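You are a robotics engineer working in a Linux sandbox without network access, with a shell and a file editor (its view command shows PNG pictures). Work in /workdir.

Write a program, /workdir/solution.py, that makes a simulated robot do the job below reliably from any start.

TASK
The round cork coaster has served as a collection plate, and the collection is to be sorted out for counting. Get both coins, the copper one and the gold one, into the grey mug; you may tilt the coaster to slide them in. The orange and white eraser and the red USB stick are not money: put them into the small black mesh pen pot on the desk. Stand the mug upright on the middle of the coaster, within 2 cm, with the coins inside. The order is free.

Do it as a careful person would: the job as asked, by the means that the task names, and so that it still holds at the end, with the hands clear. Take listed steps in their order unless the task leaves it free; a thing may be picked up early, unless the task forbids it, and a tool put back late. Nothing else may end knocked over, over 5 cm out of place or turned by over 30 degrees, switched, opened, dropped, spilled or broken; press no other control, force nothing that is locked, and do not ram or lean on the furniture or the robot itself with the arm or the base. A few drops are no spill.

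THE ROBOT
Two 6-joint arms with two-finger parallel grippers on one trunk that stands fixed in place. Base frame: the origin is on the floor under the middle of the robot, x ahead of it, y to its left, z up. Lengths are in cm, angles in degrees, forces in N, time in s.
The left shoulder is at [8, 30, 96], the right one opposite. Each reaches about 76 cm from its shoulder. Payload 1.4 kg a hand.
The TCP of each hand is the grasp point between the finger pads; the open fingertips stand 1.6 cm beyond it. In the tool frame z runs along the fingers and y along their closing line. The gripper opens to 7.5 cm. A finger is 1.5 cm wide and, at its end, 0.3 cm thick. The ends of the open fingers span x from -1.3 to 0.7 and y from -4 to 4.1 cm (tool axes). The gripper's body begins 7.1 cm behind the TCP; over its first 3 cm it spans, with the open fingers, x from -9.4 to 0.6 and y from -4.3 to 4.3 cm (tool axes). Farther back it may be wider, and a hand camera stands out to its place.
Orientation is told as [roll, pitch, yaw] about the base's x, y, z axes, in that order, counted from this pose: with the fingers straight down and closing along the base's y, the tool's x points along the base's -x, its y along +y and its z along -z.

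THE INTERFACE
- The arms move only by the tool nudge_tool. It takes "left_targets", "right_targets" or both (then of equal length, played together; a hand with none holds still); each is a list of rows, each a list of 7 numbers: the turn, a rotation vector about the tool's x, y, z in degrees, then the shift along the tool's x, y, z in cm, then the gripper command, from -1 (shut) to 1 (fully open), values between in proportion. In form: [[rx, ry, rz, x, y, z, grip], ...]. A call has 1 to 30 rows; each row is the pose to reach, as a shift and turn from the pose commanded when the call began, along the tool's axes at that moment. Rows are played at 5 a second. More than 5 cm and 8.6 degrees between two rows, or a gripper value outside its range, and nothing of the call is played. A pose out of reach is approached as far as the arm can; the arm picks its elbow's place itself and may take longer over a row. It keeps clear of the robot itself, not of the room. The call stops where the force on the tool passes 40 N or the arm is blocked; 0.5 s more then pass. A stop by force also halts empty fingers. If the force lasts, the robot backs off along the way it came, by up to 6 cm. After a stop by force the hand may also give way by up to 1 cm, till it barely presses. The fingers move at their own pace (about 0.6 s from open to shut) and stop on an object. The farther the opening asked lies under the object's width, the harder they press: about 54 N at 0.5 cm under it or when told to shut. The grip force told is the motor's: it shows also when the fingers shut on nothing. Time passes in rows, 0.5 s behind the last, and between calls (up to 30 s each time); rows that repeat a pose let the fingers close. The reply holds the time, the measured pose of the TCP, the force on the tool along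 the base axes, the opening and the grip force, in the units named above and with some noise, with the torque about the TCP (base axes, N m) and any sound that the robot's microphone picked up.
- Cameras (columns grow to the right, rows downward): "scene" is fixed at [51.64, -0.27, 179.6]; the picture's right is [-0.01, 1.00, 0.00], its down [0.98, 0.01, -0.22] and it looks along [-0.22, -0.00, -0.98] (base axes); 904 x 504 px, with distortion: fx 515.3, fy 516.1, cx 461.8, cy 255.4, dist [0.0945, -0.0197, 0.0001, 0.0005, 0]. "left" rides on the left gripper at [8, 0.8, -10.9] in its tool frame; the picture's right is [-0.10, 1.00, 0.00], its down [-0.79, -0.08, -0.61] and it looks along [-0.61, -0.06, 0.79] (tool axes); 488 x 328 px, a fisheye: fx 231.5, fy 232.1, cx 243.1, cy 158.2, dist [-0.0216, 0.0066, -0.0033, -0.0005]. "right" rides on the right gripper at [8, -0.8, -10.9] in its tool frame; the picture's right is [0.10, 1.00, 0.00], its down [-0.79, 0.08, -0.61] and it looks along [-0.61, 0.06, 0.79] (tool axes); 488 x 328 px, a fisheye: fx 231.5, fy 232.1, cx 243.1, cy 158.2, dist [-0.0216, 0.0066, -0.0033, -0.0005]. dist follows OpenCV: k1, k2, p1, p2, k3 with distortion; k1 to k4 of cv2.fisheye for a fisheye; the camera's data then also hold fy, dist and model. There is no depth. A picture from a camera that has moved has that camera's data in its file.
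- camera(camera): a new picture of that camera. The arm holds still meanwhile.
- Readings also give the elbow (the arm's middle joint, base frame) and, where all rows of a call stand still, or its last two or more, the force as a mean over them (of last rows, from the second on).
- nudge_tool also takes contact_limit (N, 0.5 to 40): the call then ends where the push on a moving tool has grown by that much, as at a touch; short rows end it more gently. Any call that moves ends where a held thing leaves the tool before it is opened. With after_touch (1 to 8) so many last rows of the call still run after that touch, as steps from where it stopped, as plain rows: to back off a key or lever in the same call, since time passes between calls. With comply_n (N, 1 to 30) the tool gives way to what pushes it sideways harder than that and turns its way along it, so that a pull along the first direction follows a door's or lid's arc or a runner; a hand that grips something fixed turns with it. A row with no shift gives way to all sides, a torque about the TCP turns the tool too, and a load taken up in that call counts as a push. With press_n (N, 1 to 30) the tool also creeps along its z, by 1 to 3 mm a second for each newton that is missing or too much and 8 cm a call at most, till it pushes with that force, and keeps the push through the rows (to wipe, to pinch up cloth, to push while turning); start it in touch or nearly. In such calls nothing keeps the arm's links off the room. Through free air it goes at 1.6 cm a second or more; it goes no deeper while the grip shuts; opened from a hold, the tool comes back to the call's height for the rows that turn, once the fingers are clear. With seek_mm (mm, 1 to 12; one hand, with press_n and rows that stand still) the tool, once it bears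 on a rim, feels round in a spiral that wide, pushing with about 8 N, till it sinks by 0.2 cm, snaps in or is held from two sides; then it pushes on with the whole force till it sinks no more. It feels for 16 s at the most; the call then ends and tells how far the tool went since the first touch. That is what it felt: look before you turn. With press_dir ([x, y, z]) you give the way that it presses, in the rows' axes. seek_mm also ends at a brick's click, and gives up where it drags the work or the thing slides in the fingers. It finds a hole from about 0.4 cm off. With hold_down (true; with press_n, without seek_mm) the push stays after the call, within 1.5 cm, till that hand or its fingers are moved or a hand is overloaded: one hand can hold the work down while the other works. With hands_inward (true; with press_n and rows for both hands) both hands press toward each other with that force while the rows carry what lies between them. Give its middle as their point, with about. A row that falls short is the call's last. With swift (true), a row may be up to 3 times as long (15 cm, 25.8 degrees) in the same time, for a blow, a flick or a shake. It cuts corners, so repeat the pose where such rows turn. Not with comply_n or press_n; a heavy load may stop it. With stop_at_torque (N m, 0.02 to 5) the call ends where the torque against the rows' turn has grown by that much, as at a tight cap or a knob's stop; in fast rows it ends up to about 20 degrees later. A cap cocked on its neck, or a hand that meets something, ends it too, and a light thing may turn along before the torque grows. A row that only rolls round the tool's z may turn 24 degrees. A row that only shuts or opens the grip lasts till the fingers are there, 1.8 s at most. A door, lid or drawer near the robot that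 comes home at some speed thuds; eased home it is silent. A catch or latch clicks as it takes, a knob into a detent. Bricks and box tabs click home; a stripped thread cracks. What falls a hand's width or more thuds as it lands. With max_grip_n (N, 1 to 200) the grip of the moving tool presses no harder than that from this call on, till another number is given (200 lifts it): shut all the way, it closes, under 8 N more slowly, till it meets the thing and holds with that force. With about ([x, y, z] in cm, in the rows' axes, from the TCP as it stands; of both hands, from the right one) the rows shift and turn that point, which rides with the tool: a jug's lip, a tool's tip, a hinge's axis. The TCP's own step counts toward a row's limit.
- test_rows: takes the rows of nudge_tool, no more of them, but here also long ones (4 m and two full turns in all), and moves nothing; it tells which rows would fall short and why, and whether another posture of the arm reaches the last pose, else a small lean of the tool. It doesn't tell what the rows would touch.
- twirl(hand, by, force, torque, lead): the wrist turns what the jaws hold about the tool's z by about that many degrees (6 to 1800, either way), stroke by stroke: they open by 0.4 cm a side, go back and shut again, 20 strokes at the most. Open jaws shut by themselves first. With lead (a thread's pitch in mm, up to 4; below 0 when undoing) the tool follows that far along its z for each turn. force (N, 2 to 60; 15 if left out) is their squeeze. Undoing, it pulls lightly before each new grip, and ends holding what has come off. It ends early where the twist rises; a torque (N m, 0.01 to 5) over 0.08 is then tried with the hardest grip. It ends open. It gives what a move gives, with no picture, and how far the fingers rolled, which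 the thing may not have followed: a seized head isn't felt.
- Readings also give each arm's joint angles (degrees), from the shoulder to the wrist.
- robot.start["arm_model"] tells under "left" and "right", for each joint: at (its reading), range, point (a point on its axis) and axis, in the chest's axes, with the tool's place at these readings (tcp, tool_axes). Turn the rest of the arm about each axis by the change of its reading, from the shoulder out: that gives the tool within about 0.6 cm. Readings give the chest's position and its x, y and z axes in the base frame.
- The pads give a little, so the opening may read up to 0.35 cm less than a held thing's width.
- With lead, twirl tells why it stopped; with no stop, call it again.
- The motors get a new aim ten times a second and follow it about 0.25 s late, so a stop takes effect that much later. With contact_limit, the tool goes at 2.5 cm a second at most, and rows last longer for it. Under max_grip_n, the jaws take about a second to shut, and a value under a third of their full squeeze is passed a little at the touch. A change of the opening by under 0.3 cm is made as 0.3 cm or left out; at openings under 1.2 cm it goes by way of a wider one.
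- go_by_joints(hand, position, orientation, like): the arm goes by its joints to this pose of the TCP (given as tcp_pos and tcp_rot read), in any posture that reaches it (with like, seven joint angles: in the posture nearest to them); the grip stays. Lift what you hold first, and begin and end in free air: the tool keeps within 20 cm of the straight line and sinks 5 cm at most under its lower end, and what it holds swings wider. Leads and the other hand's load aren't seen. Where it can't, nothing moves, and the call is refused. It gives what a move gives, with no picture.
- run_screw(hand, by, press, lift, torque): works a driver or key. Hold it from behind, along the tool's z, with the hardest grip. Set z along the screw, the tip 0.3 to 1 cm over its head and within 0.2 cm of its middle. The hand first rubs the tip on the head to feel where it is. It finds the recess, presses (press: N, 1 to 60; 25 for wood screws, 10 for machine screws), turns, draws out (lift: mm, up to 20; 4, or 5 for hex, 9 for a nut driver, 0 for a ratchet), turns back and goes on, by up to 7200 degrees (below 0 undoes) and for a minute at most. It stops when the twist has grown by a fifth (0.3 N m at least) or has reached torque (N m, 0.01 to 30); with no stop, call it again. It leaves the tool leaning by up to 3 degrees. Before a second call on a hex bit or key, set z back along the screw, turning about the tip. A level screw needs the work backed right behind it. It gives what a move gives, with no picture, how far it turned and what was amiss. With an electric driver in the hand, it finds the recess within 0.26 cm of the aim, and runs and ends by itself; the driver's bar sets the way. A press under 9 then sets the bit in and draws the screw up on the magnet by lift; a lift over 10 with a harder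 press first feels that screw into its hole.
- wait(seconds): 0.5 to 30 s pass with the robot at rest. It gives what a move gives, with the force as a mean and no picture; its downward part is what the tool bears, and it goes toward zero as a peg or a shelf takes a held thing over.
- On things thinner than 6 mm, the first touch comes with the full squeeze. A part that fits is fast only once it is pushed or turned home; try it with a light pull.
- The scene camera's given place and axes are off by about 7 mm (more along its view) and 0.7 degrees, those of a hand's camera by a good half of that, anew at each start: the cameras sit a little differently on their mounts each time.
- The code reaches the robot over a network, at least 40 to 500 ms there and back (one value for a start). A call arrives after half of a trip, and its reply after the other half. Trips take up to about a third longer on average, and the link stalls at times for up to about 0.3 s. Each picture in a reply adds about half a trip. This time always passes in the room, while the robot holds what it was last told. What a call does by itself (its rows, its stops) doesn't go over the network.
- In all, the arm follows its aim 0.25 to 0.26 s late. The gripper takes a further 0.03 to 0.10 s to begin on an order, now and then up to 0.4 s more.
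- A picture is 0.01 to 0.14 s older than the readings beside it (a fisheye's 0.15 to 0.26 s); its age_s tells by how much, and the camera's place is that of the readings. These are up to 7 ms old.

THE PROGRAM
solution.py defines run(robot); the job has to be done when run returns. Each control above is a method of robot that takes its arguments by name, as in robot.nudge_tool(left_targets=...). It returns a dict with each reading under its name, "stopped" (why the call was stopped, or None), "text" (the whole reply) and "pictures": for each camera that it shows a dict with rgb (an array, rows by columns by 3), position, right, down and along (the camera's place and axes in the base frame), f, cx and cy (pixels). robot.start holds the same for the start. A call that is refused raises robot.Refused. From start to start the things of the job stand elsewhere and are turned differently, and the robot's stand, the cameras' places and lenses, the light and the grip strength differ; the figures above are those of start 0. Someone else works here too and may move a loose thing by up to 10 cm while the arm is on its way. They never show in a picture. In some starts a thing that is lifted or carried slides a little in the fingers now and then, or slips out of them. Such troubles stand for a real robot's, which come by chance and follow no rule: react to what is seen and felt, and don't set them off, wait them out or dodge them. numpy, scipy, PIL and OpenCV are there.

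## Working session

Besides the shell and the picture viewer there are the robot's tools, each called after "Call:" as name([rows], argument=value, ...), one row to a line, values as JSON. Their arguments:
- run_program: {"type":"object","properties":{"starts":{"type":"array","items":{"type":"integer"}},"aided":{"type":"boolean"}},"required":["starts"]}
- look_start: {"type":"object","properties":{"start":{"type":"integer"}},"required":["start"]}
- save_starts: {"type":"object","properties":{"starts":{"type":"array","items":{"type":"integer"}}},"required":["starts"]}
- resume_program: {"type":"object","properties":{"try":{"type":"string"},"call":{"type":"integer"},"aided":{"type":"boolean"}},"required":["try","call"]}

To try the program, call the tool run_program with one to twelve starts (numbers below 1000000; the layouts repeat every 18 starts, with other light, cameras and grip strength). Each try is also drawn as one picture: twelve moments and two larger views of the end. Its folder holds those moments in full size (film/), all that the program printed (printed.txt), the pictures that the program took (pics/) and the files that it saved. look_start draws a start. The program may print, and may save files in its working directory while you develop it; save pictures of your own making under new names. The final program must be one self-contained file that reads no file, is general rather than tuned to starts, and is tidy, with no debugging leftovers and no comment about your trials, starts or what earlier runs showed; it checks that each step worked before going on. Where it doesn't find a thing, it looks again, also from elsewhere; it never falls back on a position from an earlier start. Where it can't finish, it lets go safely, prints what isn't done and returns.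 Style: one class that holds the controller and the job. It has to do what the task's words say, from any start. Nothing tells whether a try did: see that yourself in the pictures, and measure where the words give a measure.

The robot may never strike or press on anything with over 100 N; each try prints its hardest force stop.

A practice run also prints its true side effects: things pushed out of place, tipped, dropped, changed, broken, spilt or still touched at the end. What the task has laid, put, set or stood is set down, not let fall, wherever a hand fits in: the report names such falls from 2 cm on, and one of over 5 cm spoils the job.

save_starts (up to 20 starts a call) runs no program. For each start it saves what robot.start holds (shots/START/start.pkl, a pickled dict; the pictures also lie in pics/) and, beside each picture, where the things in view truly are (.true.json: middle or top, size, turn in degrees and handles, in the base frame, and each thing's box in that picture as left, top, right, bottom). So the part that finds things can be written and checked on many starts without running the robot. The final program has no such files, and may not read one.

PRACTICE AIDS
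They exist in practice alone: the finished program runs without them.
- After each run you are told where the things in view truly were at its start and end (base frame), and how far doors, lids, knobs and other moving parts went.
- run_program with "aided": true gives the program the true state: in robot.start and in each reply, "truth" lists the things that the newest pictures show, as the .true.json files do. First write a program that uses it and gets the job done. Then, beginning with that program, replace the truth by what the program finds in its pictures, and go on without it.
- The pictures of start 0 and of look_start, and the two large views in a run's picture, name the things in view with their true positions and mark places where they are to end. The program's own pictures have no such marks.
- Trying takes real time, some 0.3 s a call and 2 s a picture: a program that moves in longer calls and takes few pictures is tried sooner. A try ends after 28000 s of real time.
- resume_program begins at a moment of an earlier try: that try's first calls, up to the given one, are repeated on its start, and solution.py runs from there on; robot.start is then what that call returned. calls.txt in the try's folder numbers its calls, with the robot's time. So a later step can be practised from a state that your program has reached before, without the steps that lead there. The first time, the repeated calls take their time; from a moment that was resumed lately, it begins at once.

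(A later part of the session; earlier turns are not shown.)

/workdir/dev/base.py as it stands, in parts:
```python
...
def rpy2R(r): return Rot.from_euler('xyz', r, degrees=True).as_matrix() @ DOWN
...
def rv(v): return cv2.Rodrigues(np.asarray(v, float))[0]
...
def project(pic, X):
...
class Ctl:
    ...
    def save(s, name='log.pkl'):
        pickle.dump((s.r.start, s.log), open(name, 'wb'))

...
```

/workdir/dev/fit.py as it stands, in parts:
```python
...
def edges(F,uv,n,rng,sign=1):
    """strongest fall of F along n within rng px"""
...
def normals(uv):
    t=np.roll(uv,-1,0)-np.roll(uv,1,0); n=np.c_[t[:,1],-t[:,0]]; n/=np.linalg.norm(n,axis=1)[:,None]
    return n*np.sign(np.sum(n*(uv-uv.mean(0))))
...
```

```bash
cd /workdir && ls . dev runs shots | head -120 && cat dev/base.py && cat dev/p5.py
```

```text
.:
dev
pics
runs
shots
solution.py
start0

dev:
base.py
fit.py
h.png
m0.png
m1.png
m2.png
p1.py
p2.py
p3.py
p4.py
p5.py
sheet.py
summ.py
t2.py
t3.py
t4.py
truecam.py
v.png
v1.py

runs:
002_start0
005_start0
006_start0
007_start0
007_start17
007_start4
008_start10
008_start11
008_start8

shots:
0
1
10
11
12
13
14
15
16
17
18
19
2
20
21
22
23
24
25
26
27
28
29
3
30
31
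32
33
34
35
36
37
38
39
4
40
41
42
43
44
45
46
47
48
49
5
50
51
52
53
6
7
8
9
import numpy as np, cv2, pickle, time
from scipy.spatial.transform import Rotation as Rot
from scipy.optimize import least_squares

DOWN = np.diag([-1.0, 1.0, -1.0])
def rpy2R(r): return Rot.from_euler('xyz', r, degrees=True).as_matrix() @ DOWN
def R2rpy(R): return Rot.from_matrix(R @ DOWN).as_euler('xyz', degrees=True)
def rv(v): return cv2.Rodrigues(np.asarray(v, float))[0]
def logR(R): return Rot.from_matrix(R).as_rotvec()

class Arm:
    def __init__(s, start, hand):
        m = start['arm_model'][hand]
        s.idx = [i for i, a in enumerate(m['axis']) if np.linalg.norm(a) > .5]
        C = np.array(start['chest axes']).T; c = np.array(start['chest position'])
        s.at = np.radians(np.array(m['at'])[s.idx]); s.rng = np.radians(np.array(m['range'])[s.idx])
        s.pt = np.array(m['point'])[s.idx] @ C.T + c
        s.ax = np.array(m['axis'])[s.idx] @ C.T; s.ax /= np.linalg.norm(s.ax, axis=1)[:, None]
        s.tcp = C @ np.array(m['tcp']) + c
        u, _, vt = np.linalg.svd(C @ np.array(m['tool_axes']).T); s.R0 = u @ vt
    def fk(s, q):
        R = np.eye(3); t = np.zeros(3); P = []; A = []
        for i in range(6):
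            P.append(R @ s.pt[i] + t); A.append(R @ s.ax[i])
            Ri = rv(s.ax[i] * (q[i] - s.at[i]))
            t = t + R @ (s.pt[i] - Ri @ s.pt[i]); R = R @ Ri
        return R @ s.tcp + t, R @ s.R0, np.array(P), np.array(A)
    def ik(s, p, R, q0=None, it=40):
        q = (s.at if q0 is None else q0).copy()
        for _ in range(it):
            pp, RR, P, A = s.fk(q)
            e = np.r_[p - pp, 20 * cv2.Rodrigues(R @ RR.T)[0].ravel()]
            if np.abs(e).max() < 1e-2: break
            J = np.vstack([np.cross(A, pp - P).T, 20 * A.T])
            d = np.linalg.solve(J.T @ J + 1.0 * np.eye(6), J.T @ e)
            d *= min(1, .4 / np.abs(d).max())
            q = np.clip(q + d, s.rng[:, 0], s.rng[:, 1])
        return q, np.abs(e).max()

def project(pic, X):
    X = np.asarray(X, float)
    d = X - pic['position']
    x, y, z = d @ pic['right'], d @ pic['down'], d @ pic['along']
    k = pic['dist']
    if pic['model'] == 'fisheye':
        r = np.hypot(x, y) + 1e-9; th = np.arctan2(r, z); t2 = th * th
        s = th * (1 + t2 * (k[0] + t2 * (k[1] + t2 * (k[2] + t2 * k[3])))) / r
        u, v = x * s, y * s
    else:
        a, b = x / z, y / z; r2 = a * a + b * b
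        s = 1 + r2 * (k[0] + r2 * (k[1] + r2 * k[4]))
        u = a * s + 2 * k[2] * a * b + k[3] * (r2 + 2 * a * a)
        v = b * s + k[2] * (r2 + 2 * b * b) + 2 * k[3] * a * b
    return np.stack([pic['cx'] + pic['f'] * u, pic['cy'] + pic['fy'] * v], -1)

def toolR(yaw, pitch=0, roll=0):
    """pitch>0: fingers lean outward along heading yaw"""
    return Rot.from_euler('xyz', [roll, -pitch, yaw], degrees=True).as_matrix() @ DOWN

class Ctl:
    def __init__(s, robot):
        s.r = robot; s.last = robot.start
        s.cmd = {h: s.meas(h) for h in ('left', 'right')}
        s.grip = {'left': 1.0, 'right': 1.0}
        s.log = []
    def meas(s, h): return np.array(s.last[h + '_tcp_pos'], float), rpy2R(s.last[h + '_tcp_rot'])
    def rows(s, h, p, R, grip, step=4.0, ang=7.0, hold=0):
        p0, R0 = s.cmd[h]
        w = np.degrees(logR(R0.T @ R)); d = R0.T @ (np.asarray(p) - p0)
        n = int(max(1, np.ceil(np.linalg.norm(d) / step), np.ceil(np.linalg.norm(w) / ang)))
        return [list(np.r_[w * min(i, n) / n, d * min(i, n) / n, grip]) for i in range(1, n + 1 + hold)]
    def move(s, h, p=None, R=None, grip=None, step=4.0, ang=7.0, hold=0, tag='', **kw):
        p = s.cmd[h][0] if p is None else np.array(p, float); R = s.cmd[h][1] if R is None else R
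        if grip is not None: s.grip[h] = grip
        rows = s.rows(h, p, R, s.grip[h], step, ang, hold)
        s.last = s.r.nudge_tool(**{h + '_targets': [[float(x) for x in r] for r in rows]}, **kw)
        s.cmd[h] = (p, R)
        mp, mR = s.meas(h)
        if s.last['stopped'] or 'out of reach' in s.last['text']: s.cmd[h] = (mp, mR)
        if 'heard' in s.last: print('   HEARD', s.last['heard'])
        print(tag, h, 't', s.last['clock'], 'cmd', p.round(2), 'err', (mp - p).round(2), np.degrees(logR(mR @ R.T)).round(1), 'F', s.last[h + '_wrist_force'], 'open', s.last[h + '_opening'], s.last[h + '_gripper_force'], 'stop', s.last['stopped'], list(s.last.get('pictures', {})))
        s.log.append((tag, h, p, R, s.last))
        return s.last
    def cam(s, c, tag=''):
        r = s.r.camera(camera=c); s.log.append((tag, c, None, None, r)); return r['pictures'][c]
    def save(s, name='log.pkl'):
        pickle.dump((s.r.start, s.log), open(name, 'wb'))

def rays(pic, uv):
    uv = np.asarray(uv, float).reshape(-1, 1, 2)
    K = np.array([[pic['f'], 0, pic['cx']], [0, pic['fy'], pic['cy']], [0, 0, 1.]])
    if pic['model'] == 'fisheye':
        a = (uv[:, 0] - [pic['cx'], pic['cy']]) / [pic['f'], pic['fy']]; rd = np.linalg.norm(a, axis=1) + 1e-9; th = rd.copy(); k = pic['dist']
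        for _ in range(10):
            t2 = th * th; th = rd / (1 + t2 * (k[0] + t2 * (k[1] + t2 * (k[2] + t2 * k[3]))))
        d = np.c_[a * (np.sin(th) / rd)[:, None], np.cos(th)]
    else:
        a = cv2.undistortPoints(uv, K, np.array(pic['dist'], float))[:, 0]; d = np.c_[a, np.ones(len(a))]
    d = d @ np.array([pic['right'], pic['down'], pic['along']])
    return d / np.linalg.norm(d, axis=1)[:, None]

def topview(pic, z, x0, x1, y0, y1, res):
    X, Y = np.meshgrid(np.arange(x0, x1, res), np.arange(y0, y1, res), indexing='ij')
    uv = project(pic, np.stack([X, Y, np.full_like(X, z)], -1)).astype(np.float32)
    return cv2.remap(pic['rgb'], uv[..., 0], uv[..., 1], cv2.INTER_LINEAR)

class Ctl2(Ctl):
    def __init__(s, robot):
        super().__init__(robot)
        s.arm = {h: Arm(robot.start, h) for h in ('left', 'right')}
        s.T = {}
        for t in robot.start.get('truth', []) if isinstance(robot.start.get('truth'), list) else []:
            if 'centre' in t and 'size' in t: s.T.setdefault(t['name'], []).append(t)
    def q(s, h): return np.radians(np.array(s.last[h + '_joint angles'])[s.arm[h].idx])
    def heading(s, h, p): return np.degrees(np.arctan2(p[1] - s.arm[h].pt[0][1], p[0] - s.arm[h].pt[0][0]))
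    def go(s, h, p, R, **kw):
        q, e = s.arm[h].ik(np.array(p, float), R, s.q(h))
        if e > .1: print('UNREACHABLE', kw.get('tag'), p, e, np.degrees(q).round()); return None
        return s.move(h, p, R, **kw)
    def shot(s, h, tag):
        r = s.r.camera(camera=h); s.log.append((tag, h, None, None, dict(r, reading={k: v for k, v in s.last.items() if k not in ('pictures', 'text')})))
        return r['pictures'][h]
    def sync(s, h): s.cmd[h] = s.meas(h)
    def truth(s):
        r = s.r.camera(camera='scene'); T = {}
        for t in r['truth']:
            if 'centre' in t and 'size' in t: T.setdefault(t['name'], []).append(t)
        s.T.update(T); return T
    def settle(s, h, p, n=2):
        for _ in range(n):
            e = np.array(p) - s.meas(h)[0]
            if np.abs(e).max() < .12: break
            s.move(h, s.cmd[h][0] + e, tag='settle')
    def mug(s):
        m = s.T['mug'][0]; return np.array(m['centre']) - 1.9 * np.array([np.cos(np.radians(m['yaw'])), np.sin(np.radians(m['yaw'])), 0])
def G(w): return w / 3.75 - 1
def run(robot):
    import io, contextlib
    with contextlib.redirect_stdout(open('out.txt', 'w')):
        c = Ctl2(robot)
        for h, sgn in (('left', 1), ('right', -1)):
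            home = c.meas(h)
            c.go(h, c.cmd[h][0] + [0, 0, 3], toolR(0, 10), tag='up')
            pts = ([(30, 14, 90, 0, 0), (34, 12, 90, 0, 45), (34, 12, 90, 0, -45), (44, 10, 90, 5, 0), (44, 10, 90, 25, 0), (50, 0, 90, 20, 0), (50, 0, 90, 20, 40), (44, 10, 90, 5, 0)] if h == 'left' else
                   [(46, -12, 90, 5, 0), (46, -12, 90, 25, 0), (46, -12, 90, 5, 50), (46, -12, 90, 5, -50), (55, -10, 90, 25, 0), (55, -10, 90, 25, 30), (40, 0, 90, 10, 0), (46, -12, 90, 5, 0)])
            for x, y, z, pit, dy in pts:
                if c.go(h, [x, y, z], toolR(c.heading(h, (x, y)) + dy, pit), tag='cal'): c.shot(h, 'cal')
            c.go(h, home[0] + [0, 0, 3], toolR(0, 10), tag='home')
        c.save()
```

```bash
cd /workdir && cat dev/fit.py && cat dev/sheet.py && cat dev/truecam.py && cat shots/0/pics/000_scene.true.json | head -c 3000; cat shots/0/pics/000_left.json
```

```text
from base import *
from scipy.ndimage import map_coordinates, gaussian_filter
def moved(pic,x):
    R=rv(np.radians(x[3:6])); q=dict(pic); q['position']=pic['position']+x[:3]
    for k in ('right','down','along'): q[k]=R@pic[k]
    return q
def edges(F,uv,n,rng,sign=1):
    """strongest fall of F along n within rng px"""
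    t=np.arange(-rng-1,rng+1.01,.5)
    P=uv[:,None]+t[None,:,None]*n[:,None]
    tg=np.c_[-n[:,1],n[:,0]]
    V=sum(map_coordinates(F,[(P+k*tg[:,None])[...,1],(P+k*tg[:,None])[...,0]],order=1,cval=np.nan) for k in (-1,0,1))/3
    G=sign*(V[:,:-4]-V[:,4:]); G=np.nan_to_num(G,nan=-1e3); t=t[2:-2]
    i=np.clip(G.argmax(1),1,G.shape[1]-2); r=np.arange(len(i))
    a,b,c=G[r,i-1],G[r,i],G[r,i+1]
    off=t[i]+.5*np.clip(.5*(a-c)/np.minimum(a-2*b+c,-1e-6),-1,1)
    return off,np.where(np.isnan(V).any(1),0,b)
A=np.linspace(0,2*np.pi,120,endpoint=False); U=np.c_[np.cos(A),np.sin(A),0*A]
def normals(uv):
    t=np.roll(uv,-1,0)-np.roll(uv,1,0); n=np.c_[t[:,1],-t[:,0]]; n/=np.linalg.norm(n,axis=1)[:,None]
    return n*np.sign(np.sum(n*(uv-uv.mean(0))))
def coaster_outline(pic,c):
    P=np.r_[c[:2],75.6]+5*U
    P[:,2]-=.6*(((pic['position']-P)*U).sum(1)>0)
    return P
def fit_coaster(pic,c,show=None):
    rgb=pic['rgb'].astype(float); F=gaussian_filter(rgb[...,0]-rgb[...,2],.6)
    x=np.zeros(6)
    for rng in (20,10,4,2.5,2.5):
        q=moved(pic,x); P=coaster_outline(q,c); uv=project(q,P); n=normals(uv)
        off,w=edges(F,uv,n,rng); ok=w>.4*np.percentile(w,75); tgt=uv+off[:,None]*n
        pr=np.array([.1,.1,.1,.02,.02,1]) if rng<5 else np.array([1,1,3,2,2,2])
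        f=lambda x:np.r_[((project(moved(pic,x),P)-tgt)*n).sum(1)[ok],x*pr]
        o=least_squares(f,x,loss='cauchy',f_scale=max(.4,rng/5)); x=o.x
    return x,np.median(np.abs(o.fun[:-6])),ok.sum(),tgt[ok]
if __name__=='__main__':
    import sys
    st,log=pickle.load(open(sys.argv[1]+'/log.pkl','rb'))
    for i,(tag,h,p,R,r) in enumerate(log):
        if tag in('coaster','touch'):
            pic=r['pictures'][h]; c=[t['top'] for t in st['truth'] if t['name']=='coaster' and 'top' in t][0]
            x,res,n,_=fit_coaster(pic,np.array(c)); P=np.array(r['reading'][h+'_tcp_pos'])
            print(i,tag,P,x.round(2),res.round(2),n,'tcp',(x[:3]+(rv(np.radians(x[3:]))-np.eye(3))@(P-pic['position'])).round(2))
import sys; from base import *
from PIL import Image
st,log=pickle.load(open(sys.argv[1]+'/log.pkl','rb'))
ims=[]
for i,(tag,h,p,R,r) in enumerate(log):
    if p is None and h!='scene' and (len(sys.argv)<3 or tag in sys.argv[2:]):
        im=r['pictures'][h]['rgb'].copy(); cv2.putText(im,f'{i} {tag}',(5,15),0,.5,(255,255,0)); ims.append(im)
while len(ims)%4: ims.append(ims[0]*0)
Image.fromarray(np.vstack([np.hstack(ims[i:i+4]) for i in range(0,len(ims),4)])).save('dev/v.png')
import sys,json,itertools; sys.path.insert(0,'/workdir/dev')
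from base import *
A=np.linspace(0,2*np.pi,48,endpoint=False)
def cyl(c,r,z0,z1,r0=None):
    r0=r if r0 is None else r0
    return np.vstack([np.c_[c[0]+rr*np.cos(A),c[1]+rr*np.sin(A),np.full(48,z)] for z,rr in ((z0,r0),(z1,r))])
def corners(t):
    c=np.array(t['centre']); s=np.array(t['size']); yaw=t['yaw']; n=t['name']
    if n in('coin','coaster','pen pot'): return cyl(c,s[0]/2,c[2]-s[2]/2,c[2]+s[2]/2)
    R=Rot.from_euler('z',yaw,degrees=True).as_matrix()
    if n=='mug':
        m=c-R@[1.9,0,0]
        return np.vstack([cyl(m,3.9,c[2]-4.75,c[2]+4.75)]+[c+R@[5.8,y,z] for y in(-.5,.5) for z in(0,2)])
    if n=='red usb stick': s=np.array([1.8,4.2,.8])
    return np.array([c+R@(s*np.array(k)/2) for k in itertools.product((-1,1),repeat=3)])
NAMES=('coin','coaster','pen pot','mug','red usb stick','eraser','pen')
def moved(pic,x):
    R=rv(np.radians(x[3:])); q=dict(pic); q['position']=pic['position']+x[:3]
    for k in ('right','down','along'): q[k]=R@pic[k]
    return q
def boxof(q,C):
    M=np.array([q['right'],q['down'],q['along']]); d=(C-q['position'])@M.T
    a=d[:,:2]/np.maximum(d[:,2:],.5); lo,hi=a.min(0),a.max(0)
    K=np.array([[x,y,1] for x in np.linspace(lo[0],hi[0],NS) for y in np.linspace(lo[1],hi[1],NS)])
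    u=project(q,K@M+q['position'])
    return np.r_[u.min(0),u.max(0)],np.abs(a).max()>1.6
NS=2
def solve(pic,things):
    H,W=pic['rgb'].shape[:2]
    T=[t for t in things if 'size' in t and 'centre' in t and t.get('tilt',0) in (0,90) and 'box' in t and t['name'] in NAMES]
    def res(x):
        q=moved(pic,x); r=[]
        for t in T:
            b,far=boxof(q,corners(t)); B=np.array(t['box'],float)
            ok=np.array([B[0]>0,B[1]>0,B[2]<W-1,B[3]<H-1])&(not boxof(pic,corners(t))[1])
            r+=list((b-B)[ok])
        return np.r_[r,x[:3]*.05,x[3:]*.02]
    o=least_squares(res,np.zeros(6),loss='soft_l1')
    return o.x,o.fun[:-6]
if __name__=='__main__':
  for s in range(18):
    d=pickle.load(open(f'shots/{s}/start.pkl','rb'))
    for c in ('left','right'):
        th=json.load(open(f'shots/{s}/pics/000_{c}.true.json'))['things']
        x,r=solve(d['pictures'][c],th)
        extra=''
        if c!='scene':
            P=np.array(d[c+'_tcp_pos']); extra=(x[:3]+(rv(np.radians(x[3:]))-np.eye(3))@(P-d['pictures'][c]['position'])).round(2)
        print(s,c,x.round(2),len(r),np.abs(r).mean().round(2),np.median(np.abs(r)).round(2),'tcp',extra)
{"time_s": 0.0, "things": [{"name": "coin", "centre": [26.4, 18.8, 75.7], "size": [2.4, 2.4, 0.2], "yaw": 102.0, "tilt": 0, "foot_top_z": [75.6, 75.8], "box": [552, 237, 564, 248]}, {"name": "mug", "centre": [39.4, -7.4, 79.7], "size": [11.6, 7.8, 9.5], "yaw": -45.0, "tilt": 0, "foot_top_z": [75.0, 84.5], "handles": [[43.2, -11.2, 80.5]], "box": [404, 270, 455, 322]}, {"name": "coin", "centre": [25.5, 22.7, 75.7], "size": [2.4, 2.4, 0.2], "yaw": 102.0, "tilt": 0, "foot_top_z": [75.6, 75.8], "box": [570, 233, 582, 245]}, {"name": "eraser", "centre": [58.2, -8.7, 75.6], "size": [6.2, 2.2, 1.2], "yaw": -150.0, "tilt": 0, "foot_top_z":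 [75.0, 76.2], "box": [407, 383, 432, 417]}, {"name": "pen pot", "centre": [58.1, -23.3, 79.9], "size": [8.0, 8.0, 9.8], "yaw": -119.0, "tilt": 0, "foot_top_z": [75.0, 84.8], "box": [309, 376, 366, 426]}, {"name": "red usb stick", "centre": [45.9, -15.6, 75.4], "size": [0.8, 1.8, 4.2], "yaw": 143.0, "tilt": 90, "foot_top_z": [75.0, 75.8], "box": [377, 326, 403, 347]}, {"name": "coaster", "top": [25.5, 20.6, 75.6], "size": [8.0, 8.0], "yaw": 102.0}, {"name": "buckle watch strap", "centre": [39.2, 27.7, 75.2], "moves": "turns", "axis": [-0.68, -0.73, 0.0], "pivot": [41.4, 25.6, 75.2], "now": 0.9, "shut_open": [-20.0, 75.0], "box": [589, 289, 612, 320]}, {"name": "smart watch", "centre": [43.1, 24.0, 75.5], "size": [3.7, 4.3, 1.0], "yaw": 47.0, "tilt": 0, "foot_top_z": [75.0, 76.0], "box": [572, 311, 599, 339]}, {"name": "blue phone", "centre": [29.5, 37.3, 75.4], "size": [7.1, 14.7, 0.8], "yaw": 56.0, "tilt": 0, "foot_top_z": [75.0, 75.8], "box": [616, 222, 681, 293]}, {"name": "long watch strap", "centre": [47.9, 19.6, 75.2], "moves": "turns", "axis": [0.68, 0.73, 0.0], "pivot": [44.9, 22.4, 75.2], "now": 0.8, "shut_open": [-20.0, 75.0], "box": [547, 329, 582, 366]}, {"name": "pen", "centre": [44.8, 16.5, 75.5], "size": [14.2, 1.2, 1.0], "yaw": -43.0, "tilt": 0, "foot_top_z": [75.0, 76.0], "box": [524, 306, 572, 359]}, {"name": "phone charging disc", "centre": [56.0, 42.6, 88.1], "handles": [[53.5, 44.2, 88.1]], "moves": "turns", "axis": [-0.83, 0.56, 0.0], "pivot": [56.6, 43.5, 87.8], "now": -0.0, "shut_open": [0.0, 73.0], "box": [701, 382, 737, 417]}, {"name": "coaster", "centre": [25.5, 20.6, 75.3], "size": [10.0, 10.0, 0.6], "yaw": 102.0, "tilt": 0, "foot_top_z": [75.0, 75.6], "box": [541, 215, 591, 263]}, {"name": "control key", "centre": [57.0, 22.0, 77.6], "handles":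 [[57.0, 22.0, 78.1]], "moves": "slides", "axis": [0.0, 0.0, -1.0], "now": -0.0, "shut_open": [0.0, 0.4], "box": [573, 390, 587, 405]}, {"name": "shift key", "centre": [59.1, 22.6, 77.6], "handles": [[59.0, 22.6, 78.2]], "moves": "slides", "axis": [0.0, 0.0, -1.0], "now": -0.0, "shut_open": [0.0, 0.4], "box": [572, 397, 594, 420]}]}{"position": [31.75, 30.66, 99.52], "right": [0.1063, 0.9944, -0.0021], "down": [0.7852, -0.0826, 0.6138], "along": [0.6101, -0.067, -0.7895], "f": 231.5, "cx": 243.1, "cy": 158.2, "fy": 232.1, "dist": [-0.0216, 0.0066, -0.0033, -0.0005], "model": "fisheye", "age_s": 0.223}
```

```bash
cd /workdir && python3 dev/sheet.py runs/008_start8 && python3 - <<'E'
from PIL import Image
import numpy as np
ims=[np.array(Image.open(f'shots/{s}/pics/000_scene.png').convert('RGB').resize((602,336))) for s in range(18)]
Image.fromarray(np.vstack([np.hstack(ims[i:i+3]) for i in range(0,9,3)])).save('dev/m0.png')
Image.fromarray(np.vstack([np.hstack(ims[i:i+3]) for i in range(9,18,3)])).save('dev/m1.png')
E
```

```text
(no output)
```

View /workdir/dev/v.png

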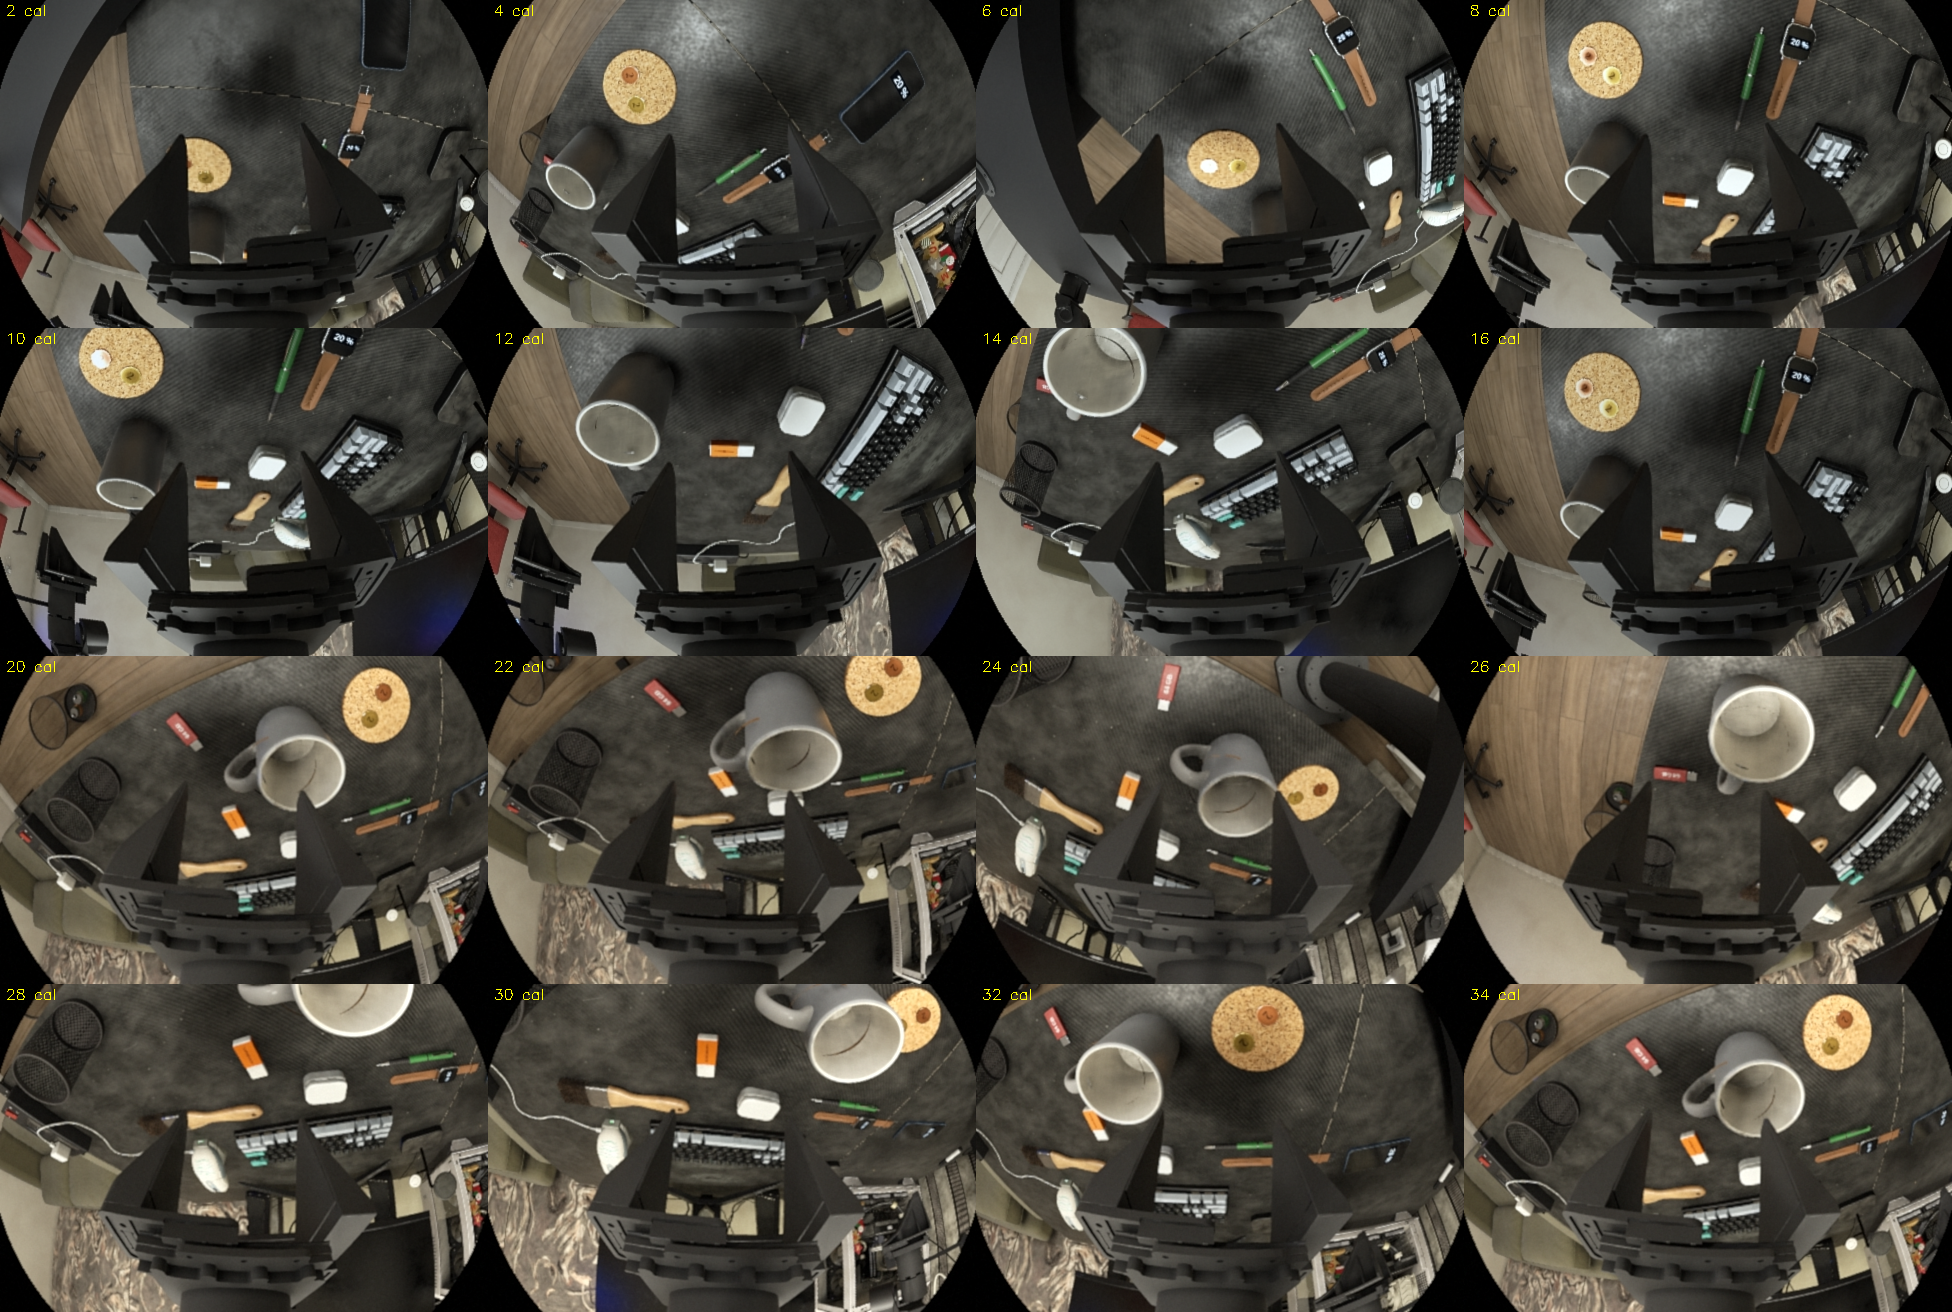

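View /workdir/dev/m0.png

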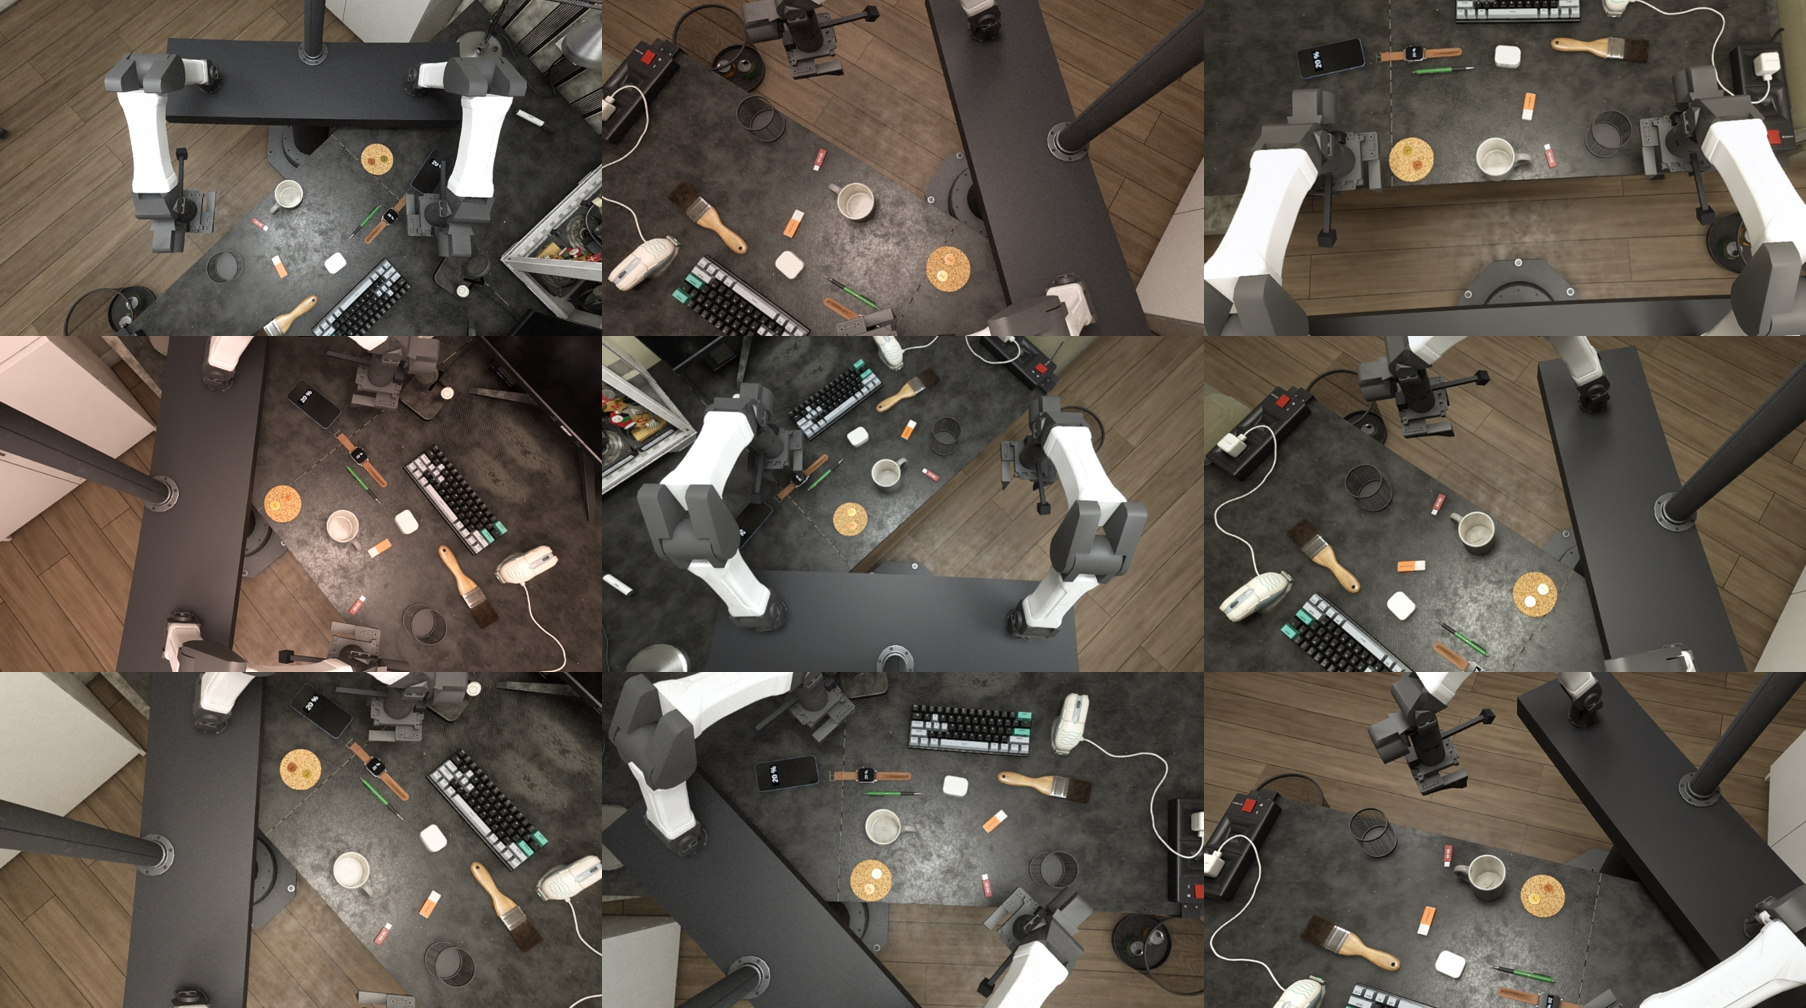

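View /workdir/dev/m1.png

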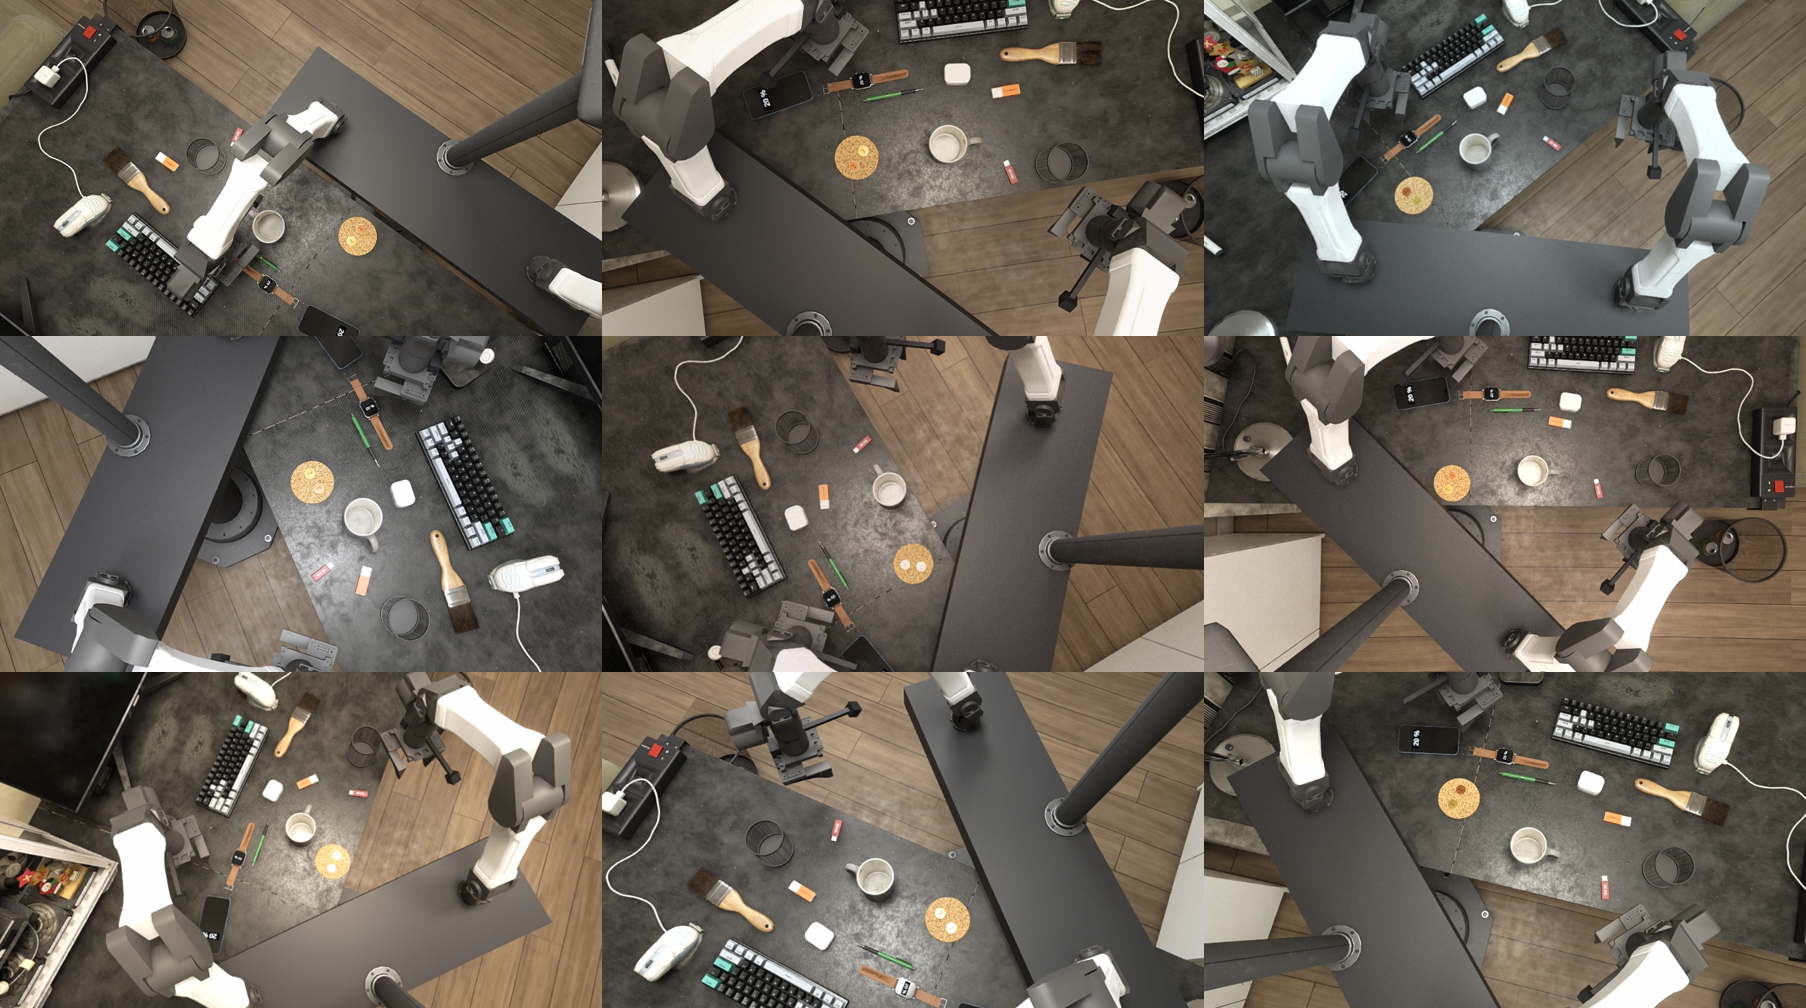

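```bash
cd /workdir && cat > dev/e1.py <<'E'
import sys,json; sys.path.insert(0,'/workdir/dev')
from base import *
from fit import edges, normals, U
from scipy.ndimage import gaussian_filter
def mv(pic,x,P):
    R=rv(np.radians(x[3:6])); q=dict(pic); q['position']=P+R@(pic['position']-P)+x[:3]
    for k in ('right','down','along'): q[k]=R@pic[k]
    return q
def fit(pic,P,T):
    rgb=pic['rgb'].astype(float); H,W=rgb.shape[:2]
    RB=gaussian_filter(rgb[...,0]-rgb[...,2],.6); V=gaussian_filter(rgb.mean(2),.6); MX=gaussian_filter(rgb.max(2),.6)
    c=np.array(T['coaster'][0]['centre']); m=T['mug'][0]; mc=np.array(m['centre'])-1.9*np.array([np.cos(np.radians(m['yaw'])),np.sin(np.radians(m['yaw'])),0])
    def box(t,a,b,h,dy):
        y=np.radians(t['yaw']+dy); e1=np.array([np.cos(y),np.sin(y),0]); e2=np.array([-np.sin(y),np.cos(y),0])
        return np.array([np.r_[t['centre'][:2],75+z]+i*a*e1+j*b*e2 for i in(-1,1) for j in(-1,1) for z in(0,h)])
    boxes=[box(T['eraser'][0],3.1,1.1,1.2,0),box(T['red usb stick'][0],2.1,.9,.8,90)]
    def feats(q):
        out=[(np.r_[c[:2],75.6]+5*U,RB),(np.r_[mc[:2],84.4]+3.9*U,V)]
        for B in boxes:
            uv=project(q,B); hull=cv2.convexHull(uv.astype(np.float32),returnPoints=False)[:,0]; Q=B[hull]
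            pts=[]
            for a,b in zip(Q,np.roll(Q,-1,0)):
                n=max(1,int(np.linalg.norm(b-a)*3)); pts+=[a+(b-a)*(k+.5)/n for k in range(n)]
            out.append((np.array(pts),MX))
        return out
    def score(x):
        q=mv(pic,x,P); s=0
        for X,F in feats(q):
            uv=project(q,X); n=normals(uv); a=np.round(uv-2.5*n).astype(int); b=np.round(uv+2.5*n).astype(int)
            ok=(a>=0).all(1)&(b>=0).all(1)&(a<[W,H]).all(1)&(b<[W,H]).all(1)
            s+=np.clip(F[a[ok,1],a[ok,0]]-F[b[ok,1],b[ok,0]],-60,60).sum()
        return s
    g=[np.r_[0,0,0,a,b,d] for a in range(-6,7) for b in range(-6,7) for d in np.arange(-6,7,1.5)]
    x=max(g,key=score).astype(float)
    for rng in (6,4,2.5,2):
        q=mv(pic,x,P); XX=[];TT=[];NN=[];cnt=[]
        for X,F in feats(q):
            uv=project(q,X); n=normals(uv); off,w=edges(F,uv,n,rng); ok=w>25
            XX.append(X[ok]);TT.append((uv+off[:,None]*n)[ok]);NN.append(n[ok]);cnt.append(int(ok.sum()))
        XX,TT,NN=map(np.vstack,(XX,TT,NN))
        o=least_squares(lambda x:np.r_[((project(mv(pic,x,P),XX)-TT)*NN).sum(1),x*[1,1,1,.05,.05,.05]],x,loss='cauchy',f_scale=max(.5,rng/4)); x=o.x
    return x,np.median(np.abs(o.fun[:-6])),cnt
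for d in sys.argv[1:]:
    st,log=pickle.load(open(d+'/log.pkl','rb')); T={}
    for t in st['truth']:
        if 'centre' in t and 'size' in t: T.setdefault(t['name'],[]).append(t)
    print(d)
    for i,(tag,h,p,R,r) in enumerate(log):
        if p is None and tag=='cal':
            rd=r['reading']; P=np.array(rd[h+'_tcp_pos']); R=rpy2R(rd[h+'_tcp_rot'])
            x,res,cnt=fit(r['pictures'][h],P,T)
            print(i,h[0],P.round(),np.round(rd[h+'_tcp_rot']),'dp',x[:3].round(1),'E',x[3:].round(1),'Etool',(R.T@x[3:]).round(1),res.round(2),cnt)
E
time python3 dev/e1.py runs/008_start8 runs/008_start10 runs/008_start11
```

```text
runs/008_start8Traceback (most recent call last):
  File "/workdir/dev/e1.py", line 51, in <module>
    x,res,cnt=fit(r['pictures'][h],P,T)
              ~~~^^^^^^^^^^^^^^^^^^^^^^
  File "/workdir/dev/e1.py", line 12, in fit
    c=np.array(T['coaster'][0]['centre']); m=T['mug'][0]; mc=np.array(m['centre'])-1.9*np.array([np.cos(np.radians(m['yaw'])),np.sin(np.radians(m['yaw'])),0])
               ~^^^^^^^^^^^
KeyError: 'coaster'

real	0m0.465s
user	0m0.479s
sys	0m0.090s
```

```bash
cd /workdir && sed -i "s#for t in st\['truth'\]:#for t in json.load(open('shots/'+d.split('start')[1]+'/pics/000_scene.true.json'))['things']:#" dev/e1.py && time python3 dev/e1.py runs/008_start8 runs/008_start10 runs/008_start11
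```

```text
runs/008_start8Traceback (most recent call last):
  File "/workdir/dev/e1.py", line 51, in <module>
    x,res,cnt=fit(r['pictures'][h],P,T)
              ~~~^^^^^^^^^^^^^^^^^^^^^^
  File "/workdir/dev/e1.py", line 12, in fit
    c=np.array(T['coaster'][0]['centre']); m=T['mug'][0]; mc=np.array(m['centre'])-1.9*np.array([np.cos(np.radians(m['yaw'])),np.sin(np.radians(m['yaw'])),0])
               ~^^^^^^^^^^^
KeyError: 'coaster'

real	0m0.317s
user	0m0.477s
sys	0m0.040s
```

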